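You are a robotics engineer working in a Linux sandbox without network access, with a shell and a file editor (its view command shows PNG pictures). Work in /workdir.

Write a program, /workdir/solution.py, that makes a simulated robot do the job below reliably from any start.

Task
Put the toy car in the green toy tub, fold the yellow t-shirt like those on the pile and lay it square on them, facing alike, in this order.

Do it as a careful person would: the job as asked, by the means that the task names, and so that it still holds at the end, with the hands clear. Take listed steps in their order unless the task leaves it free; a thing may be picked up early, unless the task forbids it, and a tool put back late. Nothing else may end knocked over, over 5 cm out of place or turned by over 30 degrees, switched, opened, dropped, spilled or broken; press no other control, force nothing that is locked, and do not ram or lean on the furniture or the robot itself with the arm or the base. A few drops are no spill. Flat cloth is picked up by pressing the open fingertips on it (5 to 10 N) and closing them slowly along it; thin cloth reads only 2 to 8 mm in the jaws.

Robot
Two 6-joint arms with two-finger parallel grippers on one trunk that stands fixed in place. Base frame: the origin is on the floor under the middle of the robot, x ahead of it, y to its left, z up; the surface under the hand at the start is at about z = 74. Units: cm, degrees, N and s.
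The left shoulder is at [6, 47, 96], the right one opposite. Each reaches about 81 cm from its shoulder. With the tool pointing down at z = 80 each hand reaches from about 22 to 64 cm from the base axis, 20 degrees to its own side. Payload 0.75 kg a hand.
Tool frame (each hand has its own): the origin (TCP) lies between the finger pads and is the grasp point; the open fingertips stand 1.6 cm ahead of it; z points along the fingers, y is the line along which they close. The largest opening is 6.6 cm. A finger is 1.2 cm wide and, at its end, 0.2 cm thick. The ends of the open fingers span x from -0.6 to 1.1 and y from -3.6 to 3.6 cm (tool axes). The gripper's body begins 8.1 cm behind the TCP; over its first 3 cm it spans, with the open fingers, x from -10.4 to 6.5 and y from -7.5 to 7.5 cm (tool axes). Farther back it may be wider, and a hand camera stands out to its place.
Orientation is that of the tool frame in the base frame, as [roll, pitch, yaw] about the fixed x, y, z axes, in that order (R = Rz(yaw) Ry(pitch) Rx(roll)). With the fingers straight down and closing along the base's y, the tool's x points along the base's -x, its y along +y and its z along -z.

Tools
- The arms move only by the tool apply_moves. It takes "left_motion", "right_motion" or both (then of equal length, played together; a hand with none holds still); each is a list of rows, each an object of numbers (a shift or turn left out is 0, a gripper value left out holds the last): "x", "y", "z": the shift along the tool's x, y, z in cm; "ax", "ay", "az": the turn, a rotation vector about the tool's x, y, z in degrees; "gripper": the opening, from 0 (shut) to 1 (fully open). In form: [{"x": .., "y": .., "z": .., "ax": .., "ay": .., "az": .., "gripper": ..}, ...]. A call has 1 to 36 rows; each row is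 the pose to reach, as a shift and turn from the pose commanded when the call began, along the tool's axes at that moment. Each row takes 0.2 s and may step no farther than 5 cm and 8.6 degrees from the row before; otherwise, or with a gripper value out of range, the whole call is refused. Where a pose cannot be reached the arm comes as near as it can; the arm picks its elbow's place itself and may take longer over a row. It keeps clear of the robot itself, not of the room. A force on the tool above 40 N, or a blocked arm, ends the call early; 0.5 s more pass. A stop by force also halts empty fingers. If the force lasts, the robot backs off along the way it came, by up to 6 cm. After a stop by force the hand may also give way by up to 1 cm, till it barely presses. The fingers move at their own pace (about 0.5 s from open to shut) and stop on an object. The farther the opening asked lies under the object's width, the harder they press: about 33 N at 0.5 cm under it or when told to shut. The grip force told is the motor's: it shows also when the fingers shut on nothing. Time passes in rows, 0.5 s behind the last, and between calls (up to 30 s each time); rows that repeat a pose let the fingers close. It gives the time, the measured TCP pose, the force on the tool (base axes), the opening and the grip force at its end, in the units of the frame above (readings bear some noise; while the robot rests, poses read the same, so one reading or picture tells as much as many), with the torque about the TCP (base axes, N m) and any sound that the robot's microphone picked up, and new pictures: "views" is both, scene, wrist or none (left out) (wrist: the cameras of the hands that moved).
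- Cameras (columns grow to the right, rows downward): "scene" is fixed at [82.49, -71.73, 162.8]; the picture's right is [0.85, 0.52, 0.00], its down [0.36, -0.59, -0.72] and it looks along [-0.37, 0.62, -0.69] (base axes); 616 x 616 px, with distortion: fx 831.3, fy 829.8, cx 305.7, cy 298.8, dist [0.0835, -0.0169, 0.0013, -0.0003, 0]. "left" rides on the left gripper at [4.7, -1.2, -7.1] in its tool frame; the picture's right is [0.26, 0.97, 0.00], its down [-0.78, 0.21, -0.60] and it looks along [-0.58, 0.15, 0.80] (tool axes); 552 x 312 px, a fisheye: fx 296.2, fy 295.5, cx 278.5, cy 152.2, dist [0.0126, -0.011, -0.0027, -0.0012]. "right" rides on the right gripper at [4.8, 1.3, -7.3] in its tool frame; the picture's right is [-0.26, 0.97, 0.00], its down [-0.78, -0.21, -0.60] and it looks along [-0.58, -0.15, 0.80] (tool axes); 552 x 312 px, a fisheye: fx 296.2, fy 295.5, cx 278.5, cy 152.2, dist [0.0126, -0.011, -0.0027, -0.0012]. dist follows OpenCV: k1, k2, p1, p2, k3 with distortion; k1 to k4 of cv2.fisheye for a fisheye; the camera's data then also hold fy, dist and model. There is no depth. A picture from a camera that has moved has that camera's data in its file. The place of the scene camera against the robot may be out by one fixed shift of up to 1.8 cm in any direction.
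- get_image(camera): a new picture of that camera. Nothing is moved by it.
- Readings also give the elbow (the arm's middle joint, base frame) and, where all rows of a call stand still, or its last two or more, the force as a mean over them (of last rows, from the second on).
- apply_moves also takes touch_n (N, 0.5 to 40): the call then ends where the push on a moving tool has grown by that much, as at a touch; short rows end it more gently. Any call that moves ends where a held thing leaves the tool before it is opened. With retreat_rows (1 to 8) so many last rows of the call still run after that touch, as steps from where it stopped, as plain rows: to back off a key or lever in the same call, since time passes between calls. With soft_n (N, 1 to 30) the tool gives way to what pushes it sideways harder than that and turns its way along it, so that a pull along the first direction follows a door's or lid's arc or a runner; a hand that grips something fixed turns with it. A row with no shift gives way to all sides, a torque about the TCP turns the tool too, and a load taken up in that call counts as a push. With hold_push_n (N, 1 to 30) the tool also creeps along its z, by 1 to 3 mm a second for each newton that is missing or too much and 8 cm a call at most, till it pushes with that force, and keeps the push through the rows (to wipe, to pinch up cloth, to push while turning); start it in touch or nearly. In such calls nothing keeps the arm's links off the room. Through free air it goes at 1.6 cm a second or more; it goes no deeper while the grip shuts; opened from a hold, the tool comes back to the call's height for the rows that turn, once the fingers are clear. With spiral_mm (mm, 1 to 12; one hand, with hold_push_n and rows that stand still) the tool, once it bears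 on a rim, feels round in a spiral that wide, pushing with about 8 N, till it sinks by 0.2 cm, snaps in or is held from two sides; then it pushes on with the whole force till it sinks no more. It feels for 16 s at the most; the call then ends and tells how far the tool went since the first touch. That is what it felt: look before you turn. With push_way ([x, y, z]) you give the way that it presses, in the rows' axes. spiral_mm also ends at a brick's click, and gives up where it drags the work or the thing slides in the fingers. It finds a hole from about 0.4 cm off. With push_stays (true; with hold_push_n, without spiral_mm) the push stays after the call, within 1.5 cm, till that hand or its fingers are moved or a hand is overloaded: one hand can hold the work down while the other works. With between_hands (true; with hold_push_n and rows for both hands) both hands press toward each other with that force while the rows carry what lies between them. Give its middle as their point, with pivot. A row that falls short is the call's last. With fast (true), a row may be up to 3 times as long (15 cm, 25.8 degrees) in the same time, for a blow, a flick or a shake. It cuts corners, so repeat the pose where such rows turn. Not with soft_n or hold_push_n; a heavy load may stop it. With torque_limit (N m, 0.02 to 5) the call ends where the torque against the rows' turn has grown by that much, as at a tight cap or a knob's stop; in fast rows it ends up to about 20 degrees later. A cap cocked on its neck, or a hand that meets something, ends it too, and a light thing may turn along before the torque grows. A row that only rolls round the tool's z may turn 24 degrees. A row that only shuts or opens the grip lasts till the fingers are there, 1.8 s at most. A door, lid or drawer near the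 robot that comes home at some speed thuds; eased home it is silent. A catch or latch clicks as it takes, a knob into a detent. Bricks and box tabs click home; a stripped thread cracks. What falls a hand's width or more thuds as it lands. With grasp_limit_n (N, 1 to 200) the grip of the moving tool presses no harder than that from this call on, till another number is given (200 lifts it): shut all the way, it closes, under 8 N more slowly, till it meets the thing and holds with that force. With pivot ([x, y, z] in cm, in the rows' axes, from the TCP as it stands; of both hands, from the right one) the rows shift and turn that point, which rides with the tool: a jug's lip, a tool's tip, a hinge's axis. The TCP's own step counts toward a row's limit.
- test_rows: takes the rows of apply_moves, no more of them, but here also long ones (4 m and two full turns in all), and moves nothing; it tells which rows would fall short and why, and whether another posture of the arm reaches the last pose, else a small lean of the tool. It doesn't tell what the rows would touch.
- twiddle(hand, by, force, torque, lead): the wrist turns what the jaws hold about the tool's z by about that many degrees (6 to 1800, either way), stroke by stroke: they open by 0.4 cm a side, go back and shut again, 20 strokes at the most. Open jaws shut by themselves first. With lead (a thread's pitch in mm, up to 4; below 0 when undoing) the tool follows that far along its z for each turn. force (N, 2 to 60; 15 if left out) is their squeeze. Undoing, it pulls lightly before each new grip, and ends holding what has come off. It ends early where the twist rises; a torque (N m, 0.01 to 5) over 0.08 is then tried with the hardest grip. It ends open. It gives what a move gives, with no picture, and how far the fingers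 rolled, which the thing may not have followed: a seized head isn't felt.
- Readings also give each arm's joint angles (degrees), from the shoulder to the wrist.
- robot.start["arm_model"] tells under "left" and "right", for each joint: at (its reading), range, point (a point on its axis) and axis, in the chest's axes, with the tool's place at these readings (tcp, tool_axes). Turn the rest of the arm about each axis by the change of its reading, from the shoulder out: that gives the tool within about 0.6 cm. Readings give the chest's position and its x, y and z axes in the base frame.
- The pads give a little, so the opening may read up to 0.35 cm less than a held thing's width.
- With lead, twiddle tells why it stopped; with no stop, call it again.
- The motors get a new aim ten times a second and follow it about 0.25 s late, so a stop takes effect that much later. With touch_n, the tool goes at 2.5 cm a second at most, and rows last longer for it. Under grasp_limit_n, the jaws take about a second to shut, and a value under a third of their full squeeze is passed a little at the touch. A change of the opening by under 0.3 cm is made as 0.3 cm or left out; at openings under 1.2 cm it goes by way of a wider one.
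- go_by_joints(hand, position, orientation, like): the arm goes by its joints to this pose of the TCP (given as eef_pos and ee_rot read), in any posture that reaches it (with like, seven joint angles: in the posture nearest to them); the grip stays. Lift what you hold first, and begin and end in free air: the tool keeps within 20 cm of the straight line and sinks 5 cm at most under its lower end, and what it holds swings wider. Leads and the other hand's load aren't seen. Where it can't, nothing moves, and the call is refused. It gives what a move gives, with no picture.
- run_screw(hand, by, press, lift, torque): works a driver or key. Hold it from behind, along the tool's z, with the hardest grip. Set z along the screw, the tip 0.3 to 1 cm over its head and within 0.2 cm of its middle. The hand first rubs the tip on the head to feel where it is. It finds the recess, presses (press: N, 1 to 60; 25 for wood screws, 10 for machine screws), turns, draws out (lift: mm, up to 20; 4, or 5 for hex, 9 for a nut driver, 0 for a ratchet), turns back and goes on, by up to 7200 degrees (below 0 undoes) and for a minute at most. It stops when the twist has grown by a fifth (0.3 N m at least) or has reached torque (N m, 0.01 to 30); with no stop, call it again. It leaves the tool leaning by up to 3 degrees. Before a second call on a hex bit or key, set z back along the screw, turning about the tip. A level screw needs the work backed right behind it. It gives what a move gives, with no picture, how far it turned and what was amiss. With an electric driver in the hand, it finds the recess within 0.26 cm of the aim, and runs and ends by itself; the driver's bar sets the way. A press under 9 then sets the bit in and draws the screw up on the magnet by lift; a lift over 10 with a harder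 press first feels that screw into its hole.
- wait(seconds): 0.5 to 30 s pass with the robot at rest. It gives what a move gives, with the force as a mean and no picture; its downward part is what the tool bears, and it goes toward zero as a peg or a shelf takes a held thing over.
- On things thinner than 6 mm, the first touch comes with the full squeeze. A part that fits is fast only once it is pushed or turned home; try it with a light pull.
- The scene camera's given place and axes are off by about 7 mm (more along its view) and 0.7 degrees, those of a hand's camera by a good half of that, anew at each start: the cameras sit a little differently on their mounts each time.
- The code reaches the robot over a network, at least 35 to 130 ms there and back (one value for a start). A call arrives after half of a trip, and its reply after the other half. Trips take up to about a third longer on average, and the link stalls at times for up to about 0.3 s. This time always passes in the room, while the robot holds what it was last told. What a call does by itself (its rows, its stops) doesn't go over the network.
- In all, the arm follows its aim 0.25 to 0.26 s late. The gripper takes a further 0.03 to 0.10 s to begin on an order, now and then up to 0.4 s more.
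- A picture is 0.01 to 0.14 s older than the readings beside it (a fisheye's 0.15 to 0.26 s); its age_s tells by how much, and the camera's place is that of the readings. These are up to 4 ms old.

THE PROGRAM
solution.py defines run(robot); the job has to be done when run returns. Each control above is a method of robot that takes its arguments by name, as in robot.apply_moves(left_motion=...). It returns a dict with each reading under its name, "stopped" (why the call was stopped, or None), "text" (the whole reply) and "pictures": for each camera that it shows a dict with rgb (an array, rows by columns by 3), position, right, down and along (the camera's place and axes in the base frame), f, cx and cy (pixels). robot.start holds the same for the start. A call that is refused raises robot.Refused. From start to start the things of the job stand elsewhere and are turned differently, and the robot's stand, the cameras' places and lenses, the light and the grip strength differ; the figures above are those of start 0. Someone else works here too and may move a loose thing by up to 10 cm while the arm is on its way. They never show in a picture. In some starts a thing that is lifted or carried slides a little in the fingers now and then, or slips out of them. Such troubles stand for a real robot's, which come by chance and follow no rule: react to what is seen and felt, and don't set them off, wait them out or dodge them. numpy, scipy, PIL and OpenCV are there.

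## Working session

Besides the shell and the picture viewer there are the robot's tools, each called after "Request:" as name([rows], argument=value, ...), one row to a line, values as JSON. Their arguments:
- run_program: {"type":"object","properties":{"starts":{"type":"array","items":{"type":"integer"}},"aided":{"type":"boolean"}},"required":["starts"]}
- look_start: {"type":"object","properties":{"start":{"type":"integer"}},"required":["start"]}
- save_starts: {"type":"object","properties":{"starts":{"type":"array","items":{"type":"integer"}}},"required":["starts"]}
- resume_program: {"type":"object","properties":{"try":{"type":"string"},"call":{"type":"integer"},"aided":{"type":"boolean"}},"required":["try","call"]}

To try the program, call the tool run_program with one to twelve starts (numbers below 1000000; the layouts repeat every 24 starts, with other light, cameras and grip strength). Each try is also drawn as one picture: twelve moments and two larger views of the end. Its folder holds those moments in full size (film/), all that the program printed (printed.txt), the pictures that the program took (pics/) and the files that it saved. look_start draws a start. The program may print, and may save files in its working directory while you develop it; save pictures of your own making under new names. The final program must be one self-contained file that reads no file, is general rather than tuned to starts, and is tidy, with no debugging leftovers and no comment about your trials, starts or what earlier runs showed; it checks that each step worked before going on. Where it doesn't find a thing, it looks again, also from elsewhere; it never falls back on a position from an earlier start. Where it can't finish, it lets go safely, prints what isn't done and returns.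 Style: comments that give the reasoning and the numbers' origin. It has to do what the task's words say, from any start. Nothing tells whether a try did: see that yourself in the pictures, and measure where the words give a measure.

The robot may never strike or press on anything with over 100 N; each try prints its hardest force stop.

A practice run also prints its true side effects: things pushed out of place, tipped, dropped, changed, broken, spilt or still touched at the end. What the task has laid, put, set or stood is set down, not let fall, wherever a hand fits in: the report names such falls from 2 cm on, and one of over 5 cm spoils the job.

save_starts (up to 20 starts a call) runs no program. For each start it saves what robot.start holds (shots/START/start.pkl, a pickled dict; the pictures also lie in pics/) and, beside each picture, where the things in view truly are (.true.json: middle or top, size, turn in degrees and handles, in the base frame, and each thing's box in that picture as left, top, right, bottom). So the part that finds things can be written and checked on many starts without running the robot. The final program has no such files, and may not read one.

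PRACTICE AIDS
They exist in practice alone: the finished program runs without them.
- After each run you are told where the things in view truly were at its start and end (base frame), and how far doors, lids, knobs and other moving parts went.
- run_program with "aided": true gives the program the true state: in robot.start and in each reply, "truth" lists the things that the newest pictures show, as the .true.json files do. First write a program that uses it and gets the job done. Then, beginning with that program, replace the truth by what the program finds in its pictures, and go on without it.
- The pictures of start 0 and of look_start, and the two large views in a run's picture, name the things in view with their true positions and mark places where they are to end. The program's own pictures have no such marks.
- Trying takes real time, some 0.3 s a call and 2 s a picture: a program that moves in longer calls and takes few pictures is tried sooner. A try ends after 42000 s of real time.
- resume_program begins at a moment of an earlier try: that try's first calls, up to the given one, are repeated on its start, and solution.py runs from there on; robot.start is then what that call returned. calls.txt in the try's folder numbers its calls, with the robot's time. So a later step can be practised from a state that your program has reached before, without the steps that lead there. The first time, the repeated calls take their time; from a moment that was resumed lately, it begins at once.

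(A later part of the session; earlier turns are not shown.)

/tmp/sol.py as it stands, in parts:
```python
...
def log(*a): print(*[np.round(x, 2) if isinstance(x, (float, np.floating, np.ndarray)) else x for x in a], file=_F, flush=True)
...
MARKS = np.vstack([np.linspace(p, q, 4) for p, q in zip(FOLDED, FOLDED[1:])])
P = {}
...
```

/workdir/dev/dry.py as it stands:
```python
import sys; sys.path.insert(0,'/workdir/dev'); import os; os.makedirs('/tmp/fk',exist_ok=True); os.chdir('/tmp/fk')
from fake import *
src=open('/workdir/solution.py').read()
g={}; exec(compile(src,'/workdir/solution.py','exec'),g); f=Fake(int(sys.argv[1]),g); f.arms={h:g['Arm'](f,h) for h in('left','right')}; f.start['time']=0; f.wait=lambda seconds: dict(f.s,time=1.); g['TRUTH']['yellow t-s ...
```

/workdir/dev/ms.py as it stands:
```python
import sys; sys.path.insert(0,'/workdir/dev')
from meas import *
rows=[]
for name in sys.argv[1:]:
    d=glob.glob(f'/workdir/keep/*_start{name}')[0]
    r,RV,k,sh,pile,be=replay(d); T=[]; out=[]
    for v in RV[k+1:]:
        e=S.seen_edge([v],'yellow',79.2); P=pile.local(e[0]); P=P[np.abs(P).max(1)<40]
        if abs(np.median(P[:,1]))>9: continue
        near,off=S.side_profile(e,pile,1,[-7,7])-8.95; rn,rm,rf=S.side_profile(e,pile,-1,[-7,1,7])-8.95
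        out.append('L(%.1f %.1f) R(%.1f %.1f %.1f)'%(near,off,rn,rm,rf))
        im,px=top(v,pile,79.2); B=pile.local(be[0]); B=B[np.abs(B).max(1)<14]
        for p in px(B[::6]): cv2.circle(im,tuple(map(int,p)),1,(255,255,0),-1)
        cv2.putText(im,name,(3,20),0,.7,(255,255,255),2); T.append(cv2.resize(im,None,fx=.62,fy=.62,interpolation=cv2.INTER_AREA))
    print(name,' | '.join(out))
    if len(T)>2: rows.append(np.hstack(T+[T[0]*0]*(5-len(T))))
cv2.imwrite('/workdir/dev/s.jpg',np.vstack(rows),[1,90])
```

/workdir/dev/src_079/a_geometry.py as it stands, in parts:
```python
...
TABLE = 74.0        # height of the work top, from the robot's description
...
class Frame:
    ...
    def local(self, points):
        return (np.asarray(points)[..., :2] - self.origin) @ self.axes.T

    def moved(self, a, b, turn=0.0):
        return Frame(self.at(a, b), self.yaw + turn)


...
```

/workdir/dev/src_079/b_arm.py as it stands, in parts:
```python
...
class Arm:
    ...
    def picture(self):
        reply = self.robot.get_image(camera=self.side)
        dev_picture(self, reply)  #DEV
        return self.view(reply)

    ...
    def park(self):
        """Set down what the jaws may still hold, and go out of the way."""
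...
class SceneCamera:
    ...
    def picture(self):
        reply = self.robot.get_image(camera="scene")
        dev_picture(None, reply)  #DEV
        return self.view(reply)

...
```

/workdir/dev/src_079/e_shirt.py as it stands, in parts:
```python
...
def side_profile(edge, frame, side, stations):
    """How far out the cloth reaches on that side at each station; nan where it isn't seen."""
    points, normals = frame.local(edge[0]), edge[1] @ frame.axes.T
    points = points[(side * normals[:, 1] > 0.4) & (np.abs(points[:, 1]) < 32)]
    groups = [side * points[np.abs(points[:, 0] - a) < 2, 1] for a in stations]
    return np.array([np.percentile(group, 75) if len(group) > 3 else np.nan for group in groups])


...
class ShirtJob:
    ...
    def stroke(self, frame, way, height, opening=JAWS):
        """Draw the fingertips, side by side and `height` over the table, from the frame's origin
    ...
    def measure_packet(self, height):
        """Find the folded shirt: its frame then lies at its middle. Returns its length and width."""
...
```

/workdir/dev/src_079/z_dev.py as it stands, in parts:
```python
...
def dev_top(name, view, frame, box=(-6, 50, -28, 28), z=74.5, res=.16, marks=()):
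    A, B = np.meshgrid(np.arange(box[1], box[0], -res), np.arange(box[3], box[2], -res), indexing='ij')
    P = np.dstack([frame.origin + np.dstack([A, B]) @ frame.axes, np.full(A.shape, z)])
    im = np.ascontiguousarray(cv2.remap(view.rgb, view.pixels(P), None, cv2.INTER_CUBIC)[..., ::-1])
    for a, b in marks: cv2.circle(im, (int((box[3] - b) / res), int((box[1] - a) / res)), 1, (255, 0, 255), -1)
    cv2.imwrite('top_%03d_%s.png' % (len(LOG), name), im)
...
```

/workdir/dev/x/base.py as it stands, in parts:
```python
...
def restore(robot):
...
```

Request:
run_program(starts=[361,362,363,364,368,369,373,375,376,378,380,383])

```text
start 361: the program ran to its end; ended at 306 s after 156 calls; force stops 0; side effects: none; picture: runs/080_start361/film.png
truly, at the start (base frame, cm): toy car middle [44.7, 14.8, 76.2], turned -85.0 degrees; toy tub top [65.0, 18.6, 74.4], turned -72.0 degrees; yellow t-shirt middle [57.1, -18.2, 74.2], its own corners (two of the hem, then the upper outer ends) [[36.2, -37.6, 74.2], [32.1, -4.5, 74.2], [65.4, 8.2, 74.3], [71.6, -41.9, 74.3]], the middle of its top edge [77.2, -15.8, 74.2], 100% lying open; green toy tub middle [65.0, 18.6, 76.2], turned -72.0 degrees
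truly, at the end (base frame, cm): toy car middle [64.5, 18.4, 76.6], turned -70.0 degrees; toy tub top [64.8, 18.6, 74.4], turned -71.0 degrees; yellow t-shirt middle [50.8, -60.4, 79.7], its own corners (two of the hem, then the upper outer ends) [[59.9, -61.6, 78.5], [59.7, -61.6, 79.8], [54.9, -54.7, 79.7], [56.6, -62.5, 80.8]], the middle of its top edge [61.0, -58.8, 78.3], 24% lying open; folded blue t-shirt middle [52.0, -59.9, 77.1], turned -82.0 degrees; folded red t-shirt middle [53.2, -58.8, 75.0], turned -84.0 degrees
The shirt is folded to 20.9 x 18.1 cm and lies within 1.2 cm of the pile's edges.

start 362: the program ran to its end; ended at 309 s after 156 calls; force stops 0; side effects: none; picture: runs/080_start362/film.png
truly, at the start (base frame, cm): toy car middle [34.1, 5.4, 76.2], turned 75.0 degrees; toy tub top [47.3, 14.6, 74.4], turned -100.0 degrees; yellow t-shirt middle [49.2, -24.7, 74.2], its own corners (two of the hem, then the upper outer ends) [[28.9, -44.7, 74.2], [23.8, -11.8, 74.2], [56.7, 2.0, 74.3], [64.5, -47.9, 74.3]], the middle of its top edge [69.2, -21.6, 74.2], 100% lying open; green toy tub middle [47.3, 14.6, 76.2], turned -100.0 degrees
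truly, at the end (base frame, cm): toy car middle [47.4, 14.5, 76.6], turned 80.0 degrees; toy tub top [47.3, 14.6, 74.4], turned -100.0 degrees; yellow t-shirt middle [36.4, -67.4, 79.6], its own corners (two of the hem, then the upper outer ends) [[47.0, -66.0, 78.7], [44.6, -72.7, 79.5], [41.7, -61.8, 80.3], [41.1, -72.3, 80.0]], the middle of its top edge [47.2, -69.2, 78.3], 26% lying open; green toy tub middle [47.3, 14.6, 76.2], turned -100.0 degrees; folded blue t-shirt middle [37.1, -67.8, 77.1], turned -97.0 degrees; folded red t-shirt middle [38.0, -68.0, 75.0], turned -99.0 degrees
The shirt is folded to 22.1 x 18.8 cm and lies within 1.8 cm of the pile's edges.

start 363: the program ran to its end; ended at 306 s after 155 calls; force stops 0; side effects: none; picture: runs/080_start363/film.png
truly, at the start (base frame, cm): toy car middle [22.9, -3.1, 76.2], turned -28.0 degrees; toy tub top [43.2, 8.4, 74.4], turned -88.0 degrees; yellow t-shirt middle [48.1, -23.9, 74.2], its own corners (two of the hem, then the upper outer ends) [[27.2, -43.3, 74.2], [23.1, -10.2, 74.2], [56.4, 2.5, 74.3], [62.6, -47.6, 74.3]], the middle of its top edge [68.2, -21.5, 74.2], 100% lying open; green toy tub middle [43.2, 8.4, 76.2], turned -88.0 degrees; folded blue t-shirt middle [44.7, -66.3, 77.1], turned -72.0 degrees; folded red t-shirt middle [45.7, -65.2, 75.0], turned -75.0 degrees
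truly, at the end (base frame, cm): toy car middle [43.2, 8.3, 76.6], turned -90.0 degrees; toy tub top [43.2, 8.4, 74.4], turned -88.0 degrees; yellow t-shirt middle [44.8, -66.6, 79.6], its own corners (two of the hem, then the upper outer ends) [[50.7, -60.2, 79.1], [51.9, -64.4, 78.8], [47.7, -60.1, 79.2], [51.7, -68.0, 80.3]], the middle of its top edge [54.8, -63.3, 78.5], 26% lying open; folded blue t-shirt middle [44.7, -66.3, 77.1], turned -72.0 degrees; folded red t-shirt middle [45.7, -65.2, 75.0], turned -75.0 degrees; green toy tub middle [43.2, 8.4, 76.2], turned -88.0 degrees
The shirt is folded to 22.4 x 17.6 cm and lies within 2.1 cm of the pile's edges.

start 364: the program ran to its end; ended at 281 s after 149 calls; force stops 0; side effects: none; picture: runs/080_start364/film.png
truly, at the start (base frame, cm): toy car middle [31.1, 11.9, 76.2], turned 154.0 degrees; toy tub top [48.1, 13.2, 74.4], turned -100.0 degrees; yellow t-shirt middle [53.1, -18.9, 74.2], its own corners (two of the hem, then the upper outer ends) [[32.2, -38.3, 74.2], [28.1, -5.2, 74.2], [61.4, 7.6, 74.3], [67.6, -42.5, 74.3]], the middle of its top edge [73.2, -16.4, 74.2], 100% lying open; green toy tub middle [48.1, 13.2, 76.2], turned -100.0 degrees
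truly, at the end (base frame, cm): toy car middle [48.0, 13.0, 76.6], turned 82.0 degrees; toy tub top [48.1, 13.2, 74.4], turned -100.0 degrees; yellow t-shirt middle [49.3, -58.8, 79.8], its own corners (two of the hem, then the upper outer ends) [[58.5, -56.5, 78.9], [56.1, -59.8, 78.3], [54.7, -53.9, 79.4], [54.9, -63.4, 81.3]], the middle of its top edge [58.7, -60.1, 78.5], 24% lying open; folded blue t-shirt middle [50.0, -58.8, 77.1], turned -96.0 degrees; folded red t-shirt middle [51.0, -59.1, 75.0], turned -99.0 degrees; green toy tub middle [48.1, 13.2, 76.2], turned -100.0 degrees
The shirt is folded to 21.6 x 17.4 cm and lies within 1.0 cm of the pile's edges.

start 368: the program ran to its end; ended at 348 s after 178 calls; force stops 0; side effects: none; picture: runs/080_start368/film.png
truly, at the start (base frame, cm): toy car middle [29.4, 6.4, 76.2], turned -46.0 degrees; toy tub top [48.9, 13.0, 74.4], turned -103.0 degrees; yellow t-shirt middle [48.1, -23.9, 74.2], its own corners (two of the hem, then the upper outer ends) [[27.2, -43.3, 74.2], [23.1, -10.2, 74.2], [56.4, 2.5, 74.3], [62.6, -47.6, 74.3]], the middle of its top edge [68.2, -21.5, 74.2], 100% lying open; green toy tub middle [48.9, 13.0, 76.2], turned -103.0 degrees
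truly, at the end (base frame, cm): toy car middle [48.6, 13.1, 76.6], turned 76.0 degrees; toy tub top [48.9, 13.0, 74.4], turned -103.0 degrees; yellow t-shirt middle [36.8, -62.0, 80.0], its own corners (two of the hem, then the upper outer ends) [[45.5, -60.5, 78.6], [43.2, -62.4, 78.3], [40.5, -55.6, 79.7], [42.0, -66.2, 82.0]], the middle of its top edge [45.8, -61.7, 78.4], 22% lying open; folded blue t-shirt middle [37.1, -62.3, 77.1], turned -90.0 degrees; folded red t-shirt middle [38.1, -62.0, 75.0], turned -92.0 degrees; green toy tub middle [48.9, 13.0, 76.2], turned -103.0 degrees
The shirt is folded to 20.8 x 16.7 cm and lies within 1.7 cm of the pile's edges.

start 369: the program ran to its end; ended at 274 s after 146 calls; force stops 0; side effects: none; picture: runs/080_start369/film.png
truly, at the start (base frame, cm): toy car middle [38.5, 17.3, 76.2], turned -74.0 degrees; toy tub top [56.8, 15.9, 74.4], turned -86.0 degrees; yellow t-shirt middle [50.2, -24.7, 74.2], its own corners (two of the hem, then the upper outer ends) [[29.1, -43.8, 74.2], [25.3, -10.8, 74.2], [58.8, 1.7, 74.3], [64.5, -48.5, 74.3]], the middle of its top edge [70.4, -22.4, 74.2], 100% lying open; green toy tub middle [56.8, 15.9, 76.2], turned -86.0 degrees
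truly, at the end (base frame, cm): toy car middle [56.3, 15.6, 76.6], turned -86.0 degrees; toy tub top [56.8, 15.9, 74.4], turned -86.0 degrees; yellow t-shirt middle [42.7, -60.2, 80.0], its own corners (two of the hem, then the upper outer ends) [[51.1, -59.6, 79.3], [50.5, -62.9, 79.3], [48.5, -56.3, 79.6], [47.1, -65.7, 82.0]], the middle of its top edge [52.9, -62.8, 78.4], 23% lying open; folded blue t-shirt middle [43.1, -59.8, 77.1], turned -103.0 degrees; folded red t-shirt middle [44.1, -59.9, 75.0], turned -105.0 degrees; green toy tub middle [56.8, 15.9, 76.2], turned -86.0 degrees
The shirt is folded to 21.7 x 17.5 cm and lies within 1.5 cm of the pile's edges.

start 373: the program ran to its end; ended at 298 s after 152 calls; force stops 0; side effects: none; picture: runs/080_start373/film.png
truly, at the start (base frame, cm): toy car middle [36.4, 13.4, 76.2], turned 7.0 degrees; toy tub top [49.7, 11.8, 74.4], turned -99.0 degrees; yellow t-shirt middle [48.1, -23.9, 74.2], its own corners (two of the hem, then the upper outer ends) [[27.2, -43.3, 74.2], [23.1, -10.2, 74.2], [56.4, 2.5, 74.3], [62.6, -47.6, 74.3]], the middle of its top edge [68.2, -21.5, 74.2], 100% lying open; green toy tub middle [49.7, 11.8, 76.2], turned -99.0 degrees; folded blue t-shirt middle [41.8, -63.9, 77.1], turned -75.0 degrees; folded red t-shirt middle [42.8, -62.7, 75.0], turned -78.0 degrees
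truly, at the end (base frame, cm): toy car middle [49.6, 11.4, 76.6], turned 81.0 degrees; toy tub top [49.7, 11.8, 74.4], turned -99.0 degrees; yellow t-shirt middle [41.9, -64.9, 79.8], its own corners (two of the hem, then the upper outer ends) [[50.2, -60.9, 79.2], [50.4, -64.3, 78.4], [44.9, -59.1, 79.5], [47.6, -68.7, 81.0]], the middle of its top edge [52.2, -63.1, 78.3], 25% lying open; folded blue t-shirt middle [41.8, -63.9, 77.1], turned -75.0 degrees; folded red t-shirt middle [42.8, -62.7, 75.0], turned -78.0 degrees; green toy tub middle [49.7, 11.8, 76.2], turned -99.0 degrees
The shirt is folded to 21.3 x 17.8 cm and lies within 2.1 cm of the pile's edges.

start 375: the program ran to its end; ended at 323 s after 174 calls; force stops 0; side effects: none; picture: runs/080_start375/film.png
truly, at the start (base frame, cm): toy car middle [33.0, 16.2, 76.2], turned 123.0 degrees; toy tub top [46.3, 15.7, 74.4], turned -114.0 degrees; yellow t-shirt middle [53.1, -18.9, 74.2], its own corners (two of the hem, then the upper outer ends) [[32.2, -38.3, 74.2], [28.1, -5.2, 74.2], [61.4, 7.5, 74.3], [67.6, -42.6, 74.3]], the middle of its top edge [73.2, -16.5, 74.2], 100% lying open; green toy tub middle [46.3, 15.7, 76.2], turned -114.0 degrees; folded blue t-shirt middle [43.3, -59.8, 77.1], turned -87.0 degrees
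truly, at the end (base frame, cm): toy car middle [46.0, 14.9, 76.6], turned -113.0 degrees; toy tub top [46.3, 15.7, 74.4], turned -114.0 degrees; yellow t-shirt middle [42.5, -59.7, 79.5], its own corners (two of the hem, then the upper outer ends) [[51.6, -56.6, 78.3], [50.9, -62.1, 78.4], [45.3, -53.4, 79.2], [48.5, -62.6, 80.4]], the middle of its top edge [53.4, -59.0, 78.3], 25% lying open; folded blue t-shirt middle [43.3, -59.8, 77.1], turned -87.0 degrees; folded red t-shirt middle [44.4, -59.2, 75.0], turned -89.0 degrees; green toy tub middle [46.3, 15.7, 76.2], turned -114.0 degrees
The shirt is folded to 22.0 x 17.5 cm and lies within 0.9 cm of the pile's edges.

start 376: the program ran to its end; ended at 298 s after 156 calls; force stops 0; side effects: none; picture: runs/080_start376/film.png
truly, at the start (base frame, cm): toy car middle [36.5, 7.2, 76.2], turned 20.0 degrees; toy tub top [56.4, 10.5, 74.4], turned -89.0 degrees; yellow t-shirt middle [48.1, -28.9, 74.2], its own corners (two of the hem, then the upper outer ends) [[27.2, -48.3, 74.2], [23.1, -15.2, 74.2], [56.4, -2.5, 74.3], [62.6, -52.6, 74.3]], the middle of its top edge [68.2, -26.5, 74.2], 100% lying open; green toy tub middle [56.4, 10.5, 76.2], turned -89.0 degrees; folded blue t-shirt middle [41.4, -64.3, 77.1], turned -95.0 degrees; folded red t-shirt middle [42.4, -64.5, 75.0], turned -98.0 degrees
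truly, at the end (base frame, cm): toy car middle [56.1, 10.5, 76.6], turned 90.0 degrees; toy tub top [56.4, 10.5, 74.4], turned -89.0 degrees; yellow t-shirt middle [41.1, -64.1, 79.8], its own corners (two of the hem, then the upper outer ends) [[50.9, -66.0, 78.7], [49.2, -68.5, 79.7], [46.4, -62.2, 79.8], [46.8, -65.8, 79.8]], the middle of its top edge [51.5, -65.8, 78.8], 24% lying open; folded blue t-shirt middle [41.4, -64.3, 77.1], turned -95.0 degrees; folded red t-shirt middle [42.4, -64.5, 75.0], turned -98.0 degrees; green toy tub middle [56.4, 10.5, 76.2], turned -89.0 degrees
The shirt is folded to 21.4 x 17.7 cm and lies within 2.1 cm of the pile's edges.

start 378: the program ran to its end; ended at 290 s after 154 calls; force stops 0; side effects: none; picture: runs/080_start378/film.png
truly, at the start (base frame, cm): toy car middle [37.7, 12.3, 76.2], turned -46.0 degrees; toy tub top [61.2, 23.3, 74.4], turned -62.0 degrees; yellow t-shirt middle [53.1, -18.9, 74.2], its own corners (two of the hem, then the upper outer ends) [[32.2, -38.3, 74.2], [28.1, -5.2, 74.2], [61.4, 7.5, 74.3], [67.6, -42.6, 74.3]], the middle of its top edge [73.2, -16.5, 74.2], 100% lying open; green toy tub middle [61.2, 23.3, 76.2], turned -62.0 degrees
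truly, at the end (base frame, cm): toy car middle [61.5, 22.3, 76.6], turned 117.0 degrees; toy tub top [61.2, 23.3, 74.4], turned -62.0 degrees; yellow t-shirt middle [41.6, -59.9, 79.4], its own corners (two of the hem, then the upper outer ends) [[51.2, -57.5, 78.8], [50.3, -60.4, 79.3], [45.0, -54.0, 79.7], [47.8, -57.8, 79.7]], the middle of its top edge [52.2, -58.0, 78.4], 26% lying open; folded blue t-shirt middle [42.4, -60.2, 77.1], turned -77.0 degrees; folded red t-shirt middle [43.4, -58.9, 75.0], turned -79.0 degrees; green toy tub middle [61.2, 23.3, 76.2], turned -62.0 degrees
The shirt is folded to 21.6 x 19.3 cm and lies within 1.8 cm of the pile's edges.

start 380: the program ran to its end; ended at 308 s after 171 calls; force stops 0; side effects: none; picture: runs/080_start380/film.png
truly, at the start (base frame, cm): toy car middle [41.7, 21.5, 76.2], turned -153.0 degrees; toy tub top [59.2, 24.4, 74.4], turned -94.0 degrees; yellow t-shirt middle [58.1, -18.9, 74.2], its own corners (two of the hem, then the upper outer ends) [[37.2, -38.3, 74.2], [33.1, -5.2, 74.2], [66.4, 7.5, 74.3], [72.6, -42.6, 74.3]], the middle of its top edge [78.2, -16.5, 74.2], 100% lying open; green toy tub middle [59.2, 24.4, 76.2], turned -94.0 degrees
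truly, at the end (base frame, cm): toy car middle [58.9, 24.7, 76.6], turned -94.0 degrees; toy tub top [59.2, 24.4, 74.4], turned -94.0 degrees; yellow t-shirt middle [48.3, -54.3, 79.8], its own corners (two of the hem, then the upper outer ends) [[57.6, -51.4, 79.5], [56.3, -56.3, 79.1], [53.2, -49.7, 79.9], [54.7, -57.2, 80.7]], the middle of its top edge [58.9, -54.9, 78.9], 25% lying open; folded blue t-shirt middle [48.8, -54.6, 77.1], turned -88.0 degrees; folded red t-shirt middle [49.8, -54.1, 75.0], turned -91.0 degrees; green toy tub middle [59.2, 24.4, 76.2], turned -94.0 degrees
The shirt is folded to 21.6 x 17.7 cm and lies within 0.8 cm of the pile's edges.

start 383: the program ran to its end; ended at 323 s after 176 calls; force stops 0; side effects: none; picture: runs/080_start383/film.png
truly, at the start (base frame, cm): toy car middle [34.0, 2.9, 76.2], turned 119.0 degrees; toy tub top [49.0, 14.5, 74.4], turned -65.0 degrees; yellow t-shirt middle [47.6, -24.0, 74.2], its own corners (two of the hem, then the upper outer ends) [[27.6, -44.3, 74.2], [22.0, -11.5, 74.2], [54.6, 2.8, 74.3], [63.2, -46.9, 74.3]], the middle of its top edge [67.6, -20.5, 74.2], 100% lying open; green toy tub middle [49.0, 14.5, 76.2], turned -65.0 degrees
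truly, at the end (base frame, cm): toy car middle [49.6, 14.3, 76.6], turned -65.0 degrees; toy tub top [49.0, 14.5, 74.4], turned -65.0 degrees; yellow t-shirt middle [42.1, -66.8, 79.7], its own corners (two of the hem, then the upper outer ends) [[48.6, -71.2, 78.7], [49.9, -71.9, 79.2], [48.1, -63.5, 79.3], [45.8, -72.3, 80.8]], the middle of its top edge [51.6, -72.0, 78.8], 25% lying open; green toy tub middle [49.0, 14.5, 76.2], turned -65.0 degrees; folded blue t-shirt middle [42.2, -67.8, 77.1], turned -111.0 degrees; folded red t-shirt middle [43.1, -67.5, 75.0], turned -113.0 degrees
The shirt is folded to 22.0 x 17.5 cm and lies within 2.1 cm of the pile's edges.
```

```bash
cd /workdir; for d in runs/080_*; do [ -d keep/$(basename $d) ] || cp -r $d/pics keep/$(basename $d); done; python3 dev/meas.py 080
```

```text
361 box 20.9 x 18.1 turn -3.0 mid [-0.2 -0.6] a -10.8 10.7 left [7.9 7.9 8.  8.  8. ] right [7.8 nan 9.4 9.8 9.2] looks 4
362 box 22.1 x 18.8 turn -5.0 mid [ 0.2 -0.4] a -11.3 12.0 left [8.9 8.9 8.8 8.6 8.3] right [ 7.6  8.3  9.  10.2  9.2] looks 4
363 box 22.4 x 17.6 turn 6.5 mid [ 0.8 -0.1] a -11.2 12.1 left [7.3 8.2 8.5 9.2 9.3] right [9.7 9.3 nan nan 8. ] looks 4
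364 box 21.6 x 17.4 turn -1.5 mid [ 0.2 -0.5] a -10.5 11.2 left [8.4 8.1 8.1 nan 8. ] right [8.2 8.4 9.1 9.2 7.9] looks 3
368 box 20.8 x 16.7 turn 2.5 mid [ 0.9 -0.1] a -9.7 11.1 left [7.3 8.  8.3 8.4 8.4] right [8.8 8.3 8.3 8.1 6.2] looks 3
369 box 21.7 x 17.5 turn 1.5 mid [ 0.8 -1. ] a -10.4 11.5 left [7.5 7.6 7.7 7.8 7.9] right [9.1 8.5 8.7 9.5 7.6] looks 3
373 box 21.3 x 17.8 turn -4.5 mid [ 0.6 -1.2] a -10.1 11.8 left [7.5 7.5 7.4 7.5 7.2] right [ 9.1  9.   9.3 10.1 10.7] looks 3
375 box 22.0 x 17.5 turn 1.0 mid [ 0.7 -0.1] a -10.4 11.6 left [8.3 8.2 8.3 8.6 8.7] right [8.1 8.  8.5 8.8 8.4] looks 4
376 box 21.4 x 17.7 turn -6.5 mid [0.9 0.2] a -10.5 12.3 left [9.1 9.  8.4 8.  8. ] right [7.  7.7 8.3 9.1 9.2] looks 4
378 box 21.6 x 19.3 turn -5.0 mid [0.5 0.2] a -10.7 11.7 left [9.3 9.3 9.3 9.4 9.3] right [7.2 8.3 8.9 9.8 9.9] looks 4
380 box 21.6 x 17.7 turn -1.0 mid [ 0.6 -0.2] a -10.2 11.6 left [8.7 8.6 8.4 8.3 8.4] right [8.8 8.7 8.9 9.1 8. ] looks 4
383 box 22.0 x 17.5 turn -6.5 mid [0.4 0.5] a -10.3 12.0 left [9.7 9.4 9.2 9.  8.5] right [6.7 7.3 7.9 8.7 8.5] looks 5
```

View /workdir/dev/s.jpg

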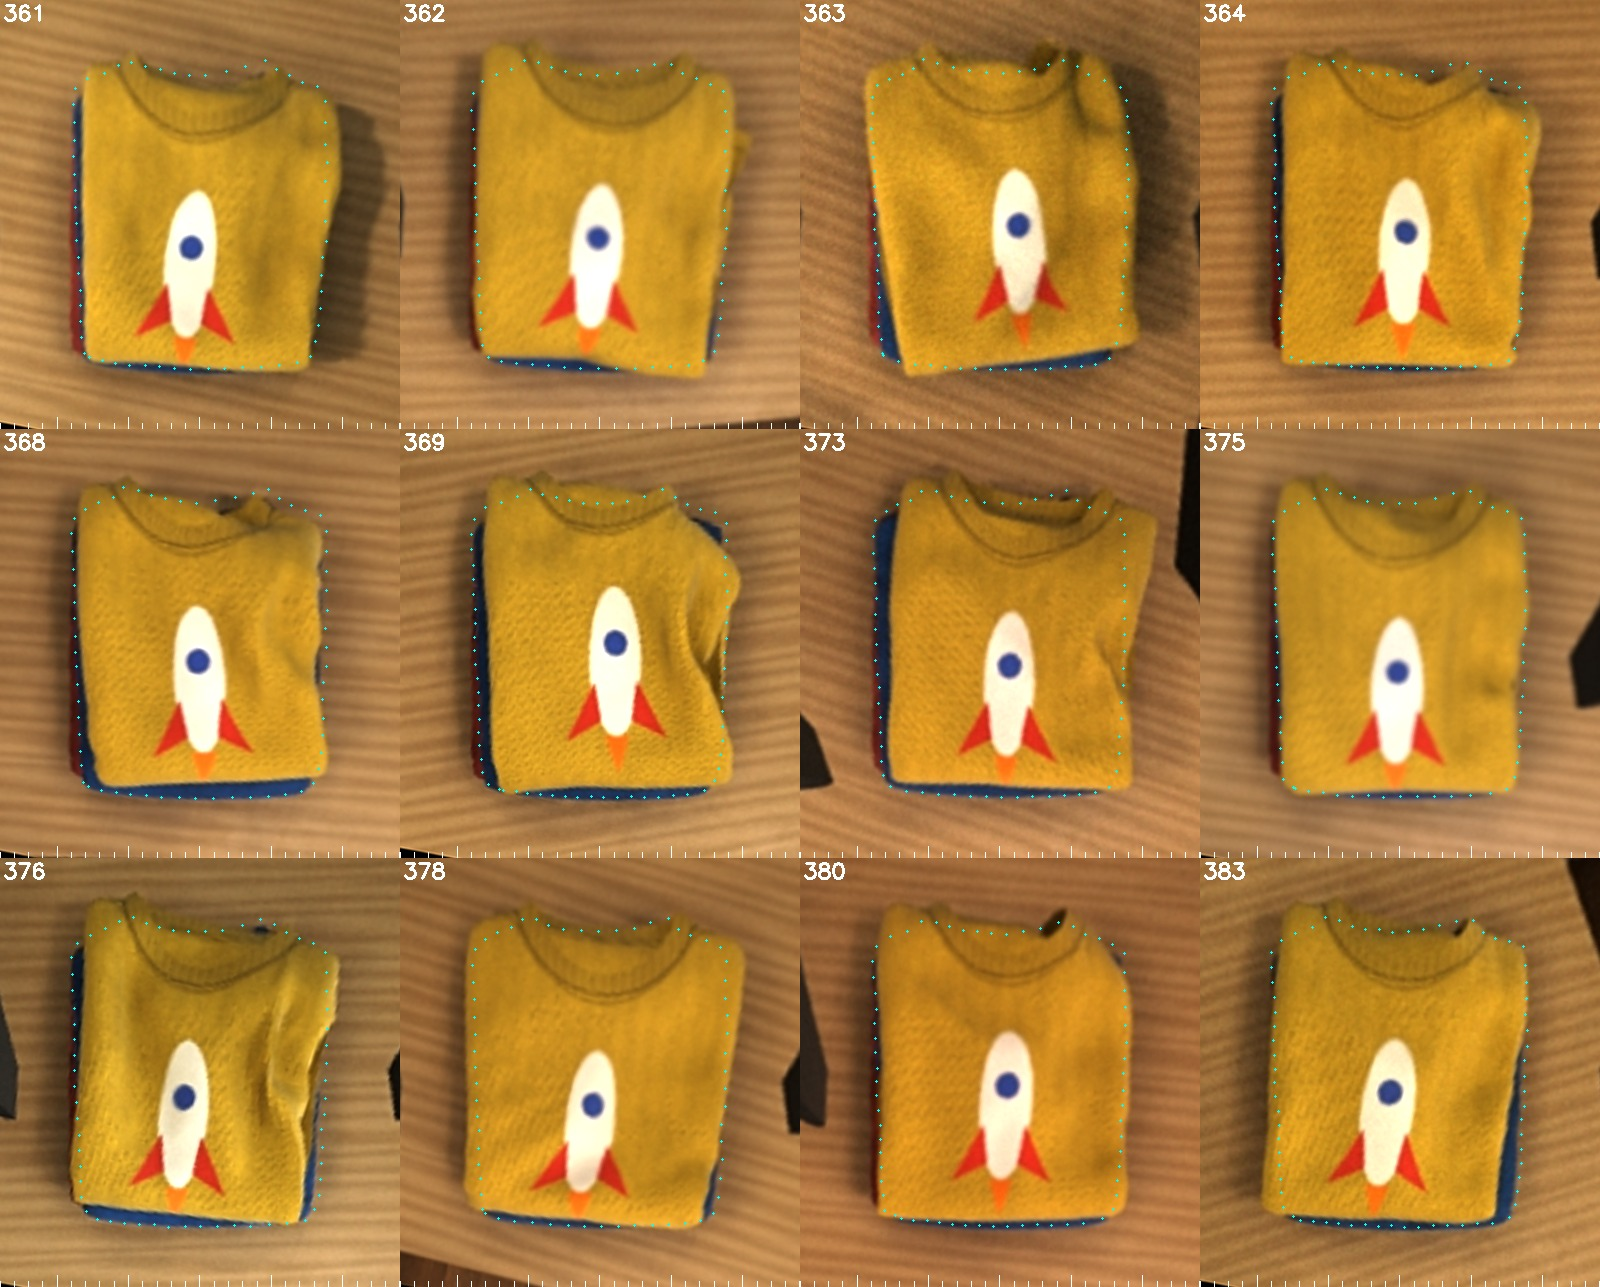

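View /workdir/runs/080_start368/film.png

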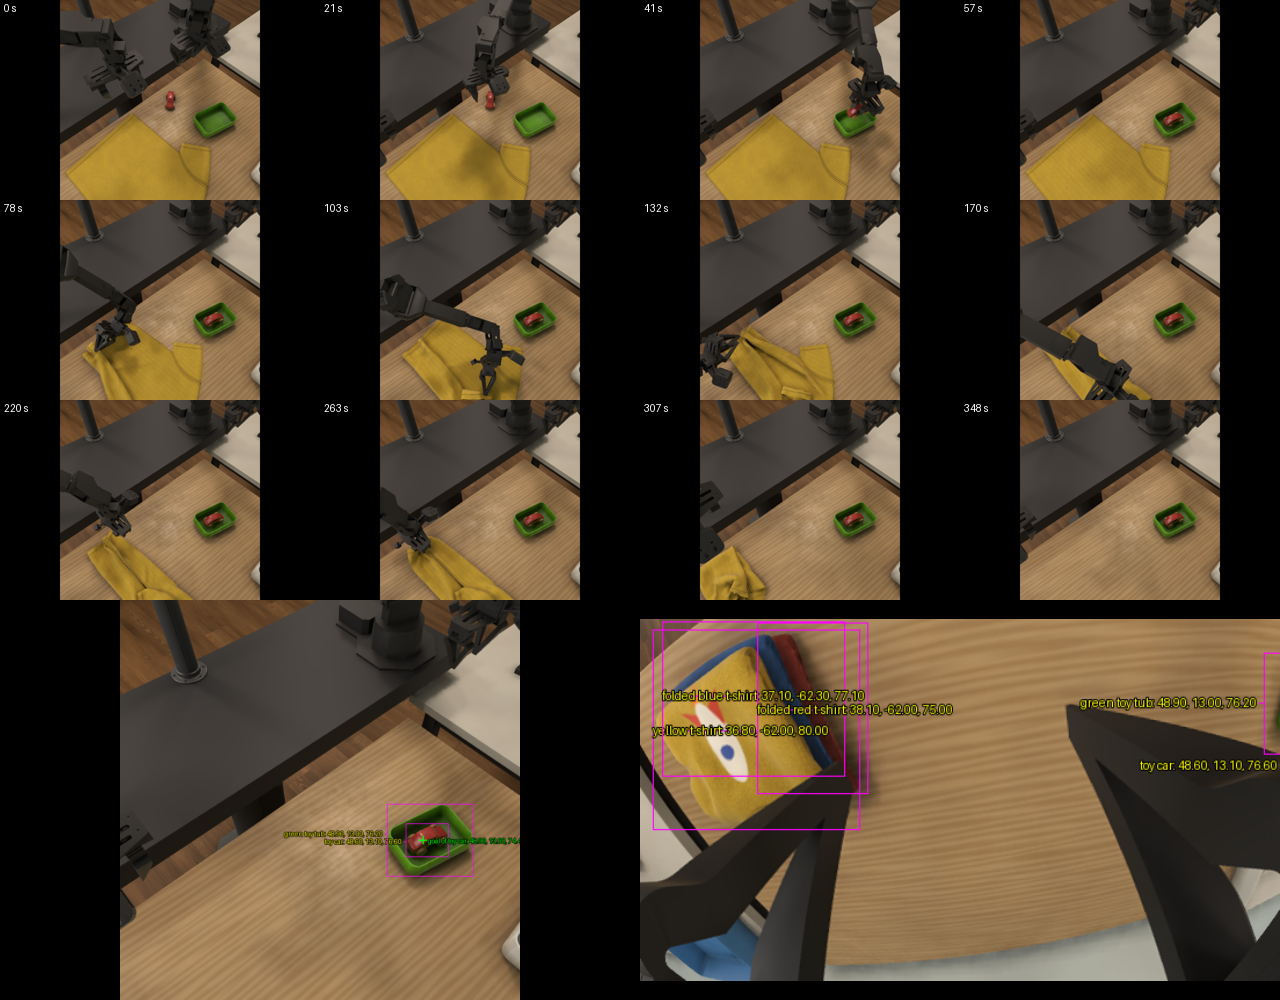

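```bash
cd /workdir; python3 dev/ms.py 361 362 363 364 368 369 373 375 376 378 380 383 2>&1 | head -14; cat dev/xr2.py; grep -n "def stroke" -A22 solution.py; grep -n "def lay" -A14 solution.py; for s in 368 369 376; do tail -7 runs/080_start$s/calls.txt | cut -c1-150; ls keep/080_start$s | grep png | tail -8 | tr '\n' ' '; echo; done
```

```text
361 L(-0.9 0.4) R(-10.7 -11.1 0.0) | L(-1.1 -1.0) R(nan 0.8 0.6)
362 L(0.3 0.2) R(-1.6 0.2 0.3) | L(-0.0 -0.6) R(-1.1 0.1 0.7)
363 L(-1.2 1.1) R(0.6 nan nan) | L(-1.3 0.4) R(0.7 nan nan)
364 L(-0.5 -1.0) R(-0.7 0.2 -0.1)
368 L(-1.6 -0.5) R(-0.2 -0.7 -1.2)
369 L(-1.4 -1.0) R(0.1 -0.2 -0.5)
373 L(-1.4 -1.7) R(0.1 0.4 1.7)
375 L(-0.5 0.3) R(-0.9 -0.7 -0.9) | L(-0.7 -0.3) R(-0.8 -0.2 -0.3)
376 L(0.2 -1.0) R(-1.7 -0.5 0.3)
378 L(0.9 0.8) R(-1.8 0.1 0.5) | L(0.4 0.4) R(-1.6 0.2 1.0)
380 L(0.1 0.1) R(-0.6 -0.3 -1.0) | L(-0.3 -0.5) R(-0.2 0.1 -0.4)
383 L(1.1 0.3) R(-2.9 -1.6 -0.9) | L(0.7 -0.4) R(-2.2 -0.8 -0.3)
Traceback (most recent call last):
  File "/workdir/dev/ms.py", line 17, in <module>
"""xr2.py run start exp V : as xr.py, for the end of a final-build try (state from its pictures)"""
import sys,glob,pickle,base64,os
sys.path.insert(0,'/workdir/dev'); import meas
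run,start,exp,V=sys.argv[1:5]
first=pickle.load(open(f'/workdir/shots/{int(start)%24}/start.pkl','rb'))
first={k:v for k,v in first.items() if k!='pictures'}|{'pictures':{c:{'position':list(map(float,p['position']))} for c,p in first['pictures'].items()}}
r,RV,k,sh,pile,be=meas.replay(f'/workdir/keep/{run}_start{start}'); p=[*map(float,pile.origin),float(pile.yaw)]
st=dict(first=first,fault=dict(right=list(map(float,r.fault)),left=[0]*15),size=None,pile=p,shirt=p); print(p)
if sys.argv[5:]:
    v=[v for v in RV if v.n<=int(sys.argv[5])][-1]; fr,L,W=meas.S.enclosing(meas.S.seen_edge([v],'yellow',74.5)[0],sh.yaw); fr=fr.moved(-L/2*(L>35),0); st['shirt']=[*map(float,fr.origin),float(fr.yaw)]; print(v.n,st['shirt'],L,W)
src=''.join(open(f).read() for f in sorted(glob.glob('/workdir/dev/src/*.py')))+'\nV = '+V+'\nSTATE = %r\n'%(base64.b64encode(pickle.dumps(st,2)))+open('/workdir/dev/x/base.py').read()+open('/workdir/dev/x/'+exp+'.py').read()
compile(src,'s','exec'); open('/workdir/solution.py','w').write(src)
os.system(f'python3 /workdir/dev/dry.py {int(start)%24}')
968:    def stroke(self, frame, way, height, opening=JAWS):
969-        """Draw the fingertips, side by side and `height` over the table, from the frame's origin
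970-        to `way` on its left."""
971-        def pose(b, up):
972-            return self.arm.level_stance(frame.at(0, b, TABLE + height + up), frame.yaw + 90)
973-
974-        self.arm.travel(pose(0, 4.5), opening=opening)
975-        self.arm.move(pose(0, 2), step=1.5, rest=1)
976-        sag = np.clip(self.arm.shortfall(pose(0, 2)[0])[2], -0.3, 1.5)
977-        self.arm.move(pose(0, sag), step=1.0, rest=1)
978-        self.arm.move(pose(way, sag), step=0.8)
979-        self.arm.move(pose(way, 5.5), step=1.5)
980-
981-    def turn_over(self, start, end, height, yaws, roll):
982-        """The poses of an arch from `start` to `end`. The hand rolls over with the flap, or the
983-        cloth beyond the pinch would stay doubled back; a higher arch would lift the crease."""
984-        return [self.arm.stance(start + (end - start) * t + UP * height * min(1, 1.15 * np.sin(np.pi * t)),
985-                                yaws[0] + (yaws[1] - yaws[0]) * t, roll * min(1, 1.3 * t))
986-                for t in np.linspace(0, 1, 13)[2:]]
987-
988-    # -- folding
989-
990-    def fold_side(self, side):
833:    def lay(self):
834-        self.find_pile()
835-        self.put_on_pile()
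836-        self.square_up()
837-
838-    def distance(self, point):
839-        """How far from the shoulder the point lies, seen from above."""
840-        return np.linalg.norm((point - self.arm.shoulder)[:2])
841-
842-    # -- looking
843-
844-    def find_pile(self):
845-        """The pile's frame: at its middle, `a` toward the collar."""
846-        self.pile_view = self.scene.picture()
847-        frame, view = PILE.locate(self.arm, [self.pile_view, self.arm.picture()] + self.views, 44)
172 337.4 s apply_moves
173 338.9 s apply_moves
174 340.9 s apply_moves
175 344.0 s apply_moves
176 344.1 s get_image
177 346.8 s apply_moves
178 347.8 s apply_moves
172_scene.png 173_right.png 175_right.png 177_right.png 178_scene.png 187_right.png 188_scene.png 210_right.png 
140 264.1 s apply_moves
141 265.6 s apply_moves
142 267.6 s apply_moves
143 270.6 s apply_moves
144 270.8 s get_image
145 273.0 s apply_moves
146 274.1 s apply_moves
132_scene.png 133_right.png 135_right.png 137_right.png 138_scene.png 147_right.png 148_scene.png 172_right.png 
150 287.7 s apply_moves
151 289.1 s apply_moves
152 291.2 s apply_moves
153 294.0 s apply_moves
154 294.1 s get_image
155 296.8 s apply_moves
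156 297.9 s apply_moves
139_right.png 141_right.png 142_scene.png 151_right.png 152_scene.png 161_right.png 162_scene.png 184_right.png 
```

```bash
cd /workdir; cat dev/x/base.py; ls -t dev/x | head -5; cat dev/x/t1.py; echo ----; cat dev/x/u1.py; grep -n "overhang" dev/src/e_shirt.py
```

```text
# ---------------------------------------------------------------- experiment harness (dev only)
import base64, os
class Proxy:
    def __init__(s, robot, first): s._r, s.start = robot, first
    def __getattr__(s, k): return getattr(s._r, k)
def restore(robot):
    global left, right, scene, job
    take(robot.start); st = pickle.loads(base64.b64decode(STATE)); px = Proxy(robot, st['first'])
    left, right, scene = Arm(px, 'left'), Arm(px, 'right'), SceneCamera(px)
    r = robot.wait(seconds=.5)
    for arm in (left, right): arm.reply = r; arm.aim = arm.reading(); arm.fault = np.array(st['fault'][arm.side], float); arm.grip = min(1, r[arm.side + '_opening'] / 6.5)
    job = ShirtJob(right, scene, Frame(st['shirt'][:2], st['shirt'][2]), []); job.pile = Frame(st['pile'][:2], st['pile'][2]); right.obstacles[PILE] = job.pile
    CAMS.append(scene); ARMS.append(left); RIGHT.append(right); P.update(dev_params(lambda a, b: (a + b) / 2, lambda *v: v[0])); P.update(V); log('VARIANT', V)
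    log('RESUME', robot.start.get('time'), r['time']); return r['time'] - .5
def snap(name, point, radius=17, cams=('scene', 'left')):
    for cam in cams:
        v = {'scene': scene, 'left': left, 'right': right}[cam].picture(); pos, ax = v.camera()
        f = unit(point - pos); rt = unit(np.cross(f, UP)); dn = np.cross(f, rt); u, w = np.meshgrid(*[np.linspace(-radius, radius, 300)] * 2)
        cv2.imwrite('top_%03d_%s.png' % (len(LOG), name), cv2.remap(v.rgb, v.pixels(point + u[..., None] * rt + w[..., None] * dn), None, cv2.INTER_CUBIC)[..., ::-1])
def observer(point, where):
    f = unit(point - where); sight = unit(-left.lens); off = np.degrees(np.arctan2(-sight[0], sight[2]))
    left.travel((np.array(where, float), tool(azimuth(f), np.degrees(np.arccos(-f[2])) - off)), opening=JAWS)
def top(name, frame, z, box=(-6, 30, -18, 18), marks=()):
    v = right.look(frame.at((box[0] + box[1]) / 2, 0, z), frame.yaw, 40 if box[1] < 40 else 50, 5 if box[1] < 40 else 12); dev_top(name, v, frame, box, z, .12, marks)
    t = TRUTH.get('yellow t-shirt'); log('TOP', name, 'top_z', t['top_z'], 'centre', frame.local(t['centre']), t['centre'][2], 'neck', frame.local(t['neck']), t['neck'][2], 'own', np.c_[frame.local(t['own_corners']), np.array(t['own_corners'])[:, 2]].round(1).tolist(), 'corners', frame.local(t['corners']).round(1).tolist()); return v
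u1.py
t1.py
r2.py
r1.py
h4.py

def see():
    pile = job.shirt = job.pile
    try: job.measure_packet(TABLE + 5.2)
    except Unfinished as e: return print(e)
    log('PROF', *[(side_profile(job.edge, pile, s, np.arange(-8, 9, 2.)) - 8.95).round(1).tolist() for s in (1, -1)])
    dev_top('end', right.picture(), pile, (-15, 15, -14, 14), TABLE + 5.2, .08, MARKS)
def run(robot):
    restore(robot); see()
    for end in P['ends']:
        job.stroke(job.pile.moved(P['a'], -13), 13 - end, P['z'], P['o']); see()
    right.park()
----

def run(robot):
    restore(robot)
    try: job.fold_hem(); job.lay()
    except Unfinished as e: print('NOT DONE', e)
    right.park()
516:            overhang = np.nanmax([0, *side_profile(self.edge, pile, -1, [9.5]) + 0.3 - half_width])
522:            if strokes == 4 or off < (overhang + 0.7 if strokes else -0.5):
```

```bash
cd /workdir; cat > dev/x/v1.py <<'E'

def see(name):
    pile = job.shirt = job.pile
    print(job.measure_packet(TABLE + 5.2))
    log('PROF', *[(side_profile(job.edge, pile, s, np.arange(-8, 9, 2.)) - 8.95).round(1).tolist() for s in (1, -1)])
    dev_top(name, right.picture(), pile, (-15, 15, -14, 14), TABLE + 5.2, .08, MARKS)
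    t = TRUTH.get('yellow t-shirt'); log('TOP', name, 'top_z', t['top_z'], 'centre', pile.local(t['centre']), t['centre'][2], 'own', np.c_[pile.local(t['own_corners']), np.array(t['own_corners'])[:, 2]].round(1).tolist())
    return np.nan_to_num(side_profile(job.edge, pile, 1, [-7, 7]) - 8.95)
def run(robot):
    restore(robot); near, off = see('a')
    for i in range(2):
        job.stroke(job.pile.moved(P.get('a', np.clip(3 * (off - near) - 2, -4, 2.5)), P.get('b', -5)), -1.5, 5.6); near, off = see('b%d' % i)
    right.park()
E
python3 dev/xr2.py 080 369 v1 "{}" | tail -5
```

```text
(np.float64(32.60727740374113), np.float64(4.3759358083942175))
(np.float64(32.60727740374115), np.float64(4.375935808394232))
(np.float64(32.60727740374117), np.float64(4.375935808394232))
dry 30
[42.47762477863698, -59.88640315966003, -11.808365922090019]
```

Request:
resume_program(try="080_start369", call=142, aided=true)

```text
start 369: the program ran to its end; ended at 301 s after 21 calls; force stops 0; side effects: none; picture: runs/081_start369/film.png
truly, at the start (base frame, cm): toy car middle [38.5, 17.3, 76.2], turned -74.0 degrees; toy tub top [56.8, 15.9, 74.4], turned -86.0 degrees; yellow t-shirt middle [50.2, -24.7, 74.2], its own corners (two of the hem, then the upper outer ends) [[29.1, -43.8, 74.2], [25.3, -10.8, 74.2], [58.8, 1.7, 74.3], [64.5, -48.5, 74.3]], the middle of its top edge [70.4, -22.4, 74.2], 100% lying open; green toy tub middle [56.8, 15.9, 76.2], turned -86.0 degrees
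truly, at the end (base frame, cm): toy car middle [56.3, 15.6, 76.6], turned -86.0 degrees; toy tub top [56.8, 15.9, 74.4], turned -86.0 degrees; yellow t-shirt middle [42.5, -60.5, 79.7], its own corners (two of the hem, then the upper outer ends) [[51.0, -59.7, 79.2], [50.5, -63.1, 79.2], [48.5, -56.4, 79.6], [47.1, -66.1, 81.1]], the middle of its top edge [52.9, -64.4, 79.0], 24% lying open; folded blue t-shirt middle [43.1, -59.8, 77.1], turned -103.0 degrees; folded red t-shirt middle [44.1, -59.9, 75.0], turned -105.0 degrees; green toy tub middle [56.8, 15.9, 76.2], turned -86.0 degrees
(np.float64(21.764168377482868), np.float64(17.576086412011982))
(np.float64(22.29588366734194), np.float64(17.376091855983596))
(np.float64(22.433228773723577), np.float64(17.24798749671732))
```

```bash
cd /workdir; d=runs/081_start369; ls $d; cat $d/log* 2>/dev/null | grep -E "PROF|TOP"; python3 - <<'E'
import cv2,glob,numpy as np
cv2.imwrite('/workdir/dev/s.jpg',np.hstack([cv2.imread(f) for f in sorted(glob.glob('/workdir/runs/081_start369/top_*.png'))]))
E
```

```text
calls.txt
film
film.png
log.txt
pics
printed.txt
solution.py
top_002_laid.png
top_003_a.png
top_010_laid.png
top_011_b0.png
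top_018_laid.png
top_019_b1.png
PROF [-1.5, -1.4, -1.4, -1.3, -1.3, -1.2, -1.0, -1.0, -1.0] [0.1, 0.1, -0.4, -0.5, -0.2, 0.2, 0.6, 0.3, -1.4]
TOP a top_z 83.6 centre [ 0.28 -0.26] 80.0 own [[8.4, 2.0, 79.3], [8.5, -1.3, 79.3], [5.2, 4.7, 79.6], [5.7, -4.7, 82.0]]
PROF [-1.6, -1.5, -1.5, -1.5, -1.5, -1.5, -1.3, -1.3, -1.4] [0.2, 0.1, -0.1, -0.1, 0.4, 0.8, 0.8, 0.3, -0.9]
TOP b0 top_z 82.4 centre [ 0.22 -0.48] 79.8 own [[8.3, 1.9, 79.3], [8.5, -1.5, 79.3], [5.2, 4.6, 79.6], [5.8, -5.0, 81.2]]
PROF [-1.8, -1.7, -1.6, -1.6, -1.7, -1.8, -1.8, -1.8, -1.8] [0.2, 0.2, 0.3, 0.4, 0.8, 1.0, 1.0, 0.6, -0.7]
TOP b1 top_z 82.3 centre [ 0.15 -0.6 ] 79.7 own [[8.3, 1.9, 79.2], [8.5, -1.5, 79.2], [5.2, 4.6, 79.6], [5.8, -5.1, 81.1]]Traceback (most recent call last):
  File "<stdin>", line 2, in <module>
    return _nx.concatenate(arrs, 1, dtype=dtype, casting=casting)
           ~~~~~~~~~~~~~~~^^^^^^^^^^^^^^^^^^^^^^^^^^^^^^^^^^^^^^^
ValueError: all the input array dimensions except for the concatenation axis must match exactly, but along dimension 0, the array at index 0 has size 360 and the array at index 1 has size 375
```

```bash
cd /workdir; python3 - <<'E'
import cv2,glob,numpy as np
cv2.imwrite('/workdir/dev/s.jpg',np.hstack([cv2.imread(f) for f in sorted(glob.glob('/workdir/runs/081_start369/top_*.png')) if 'laid' not in f]))
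E
```

```text
(no output)
```

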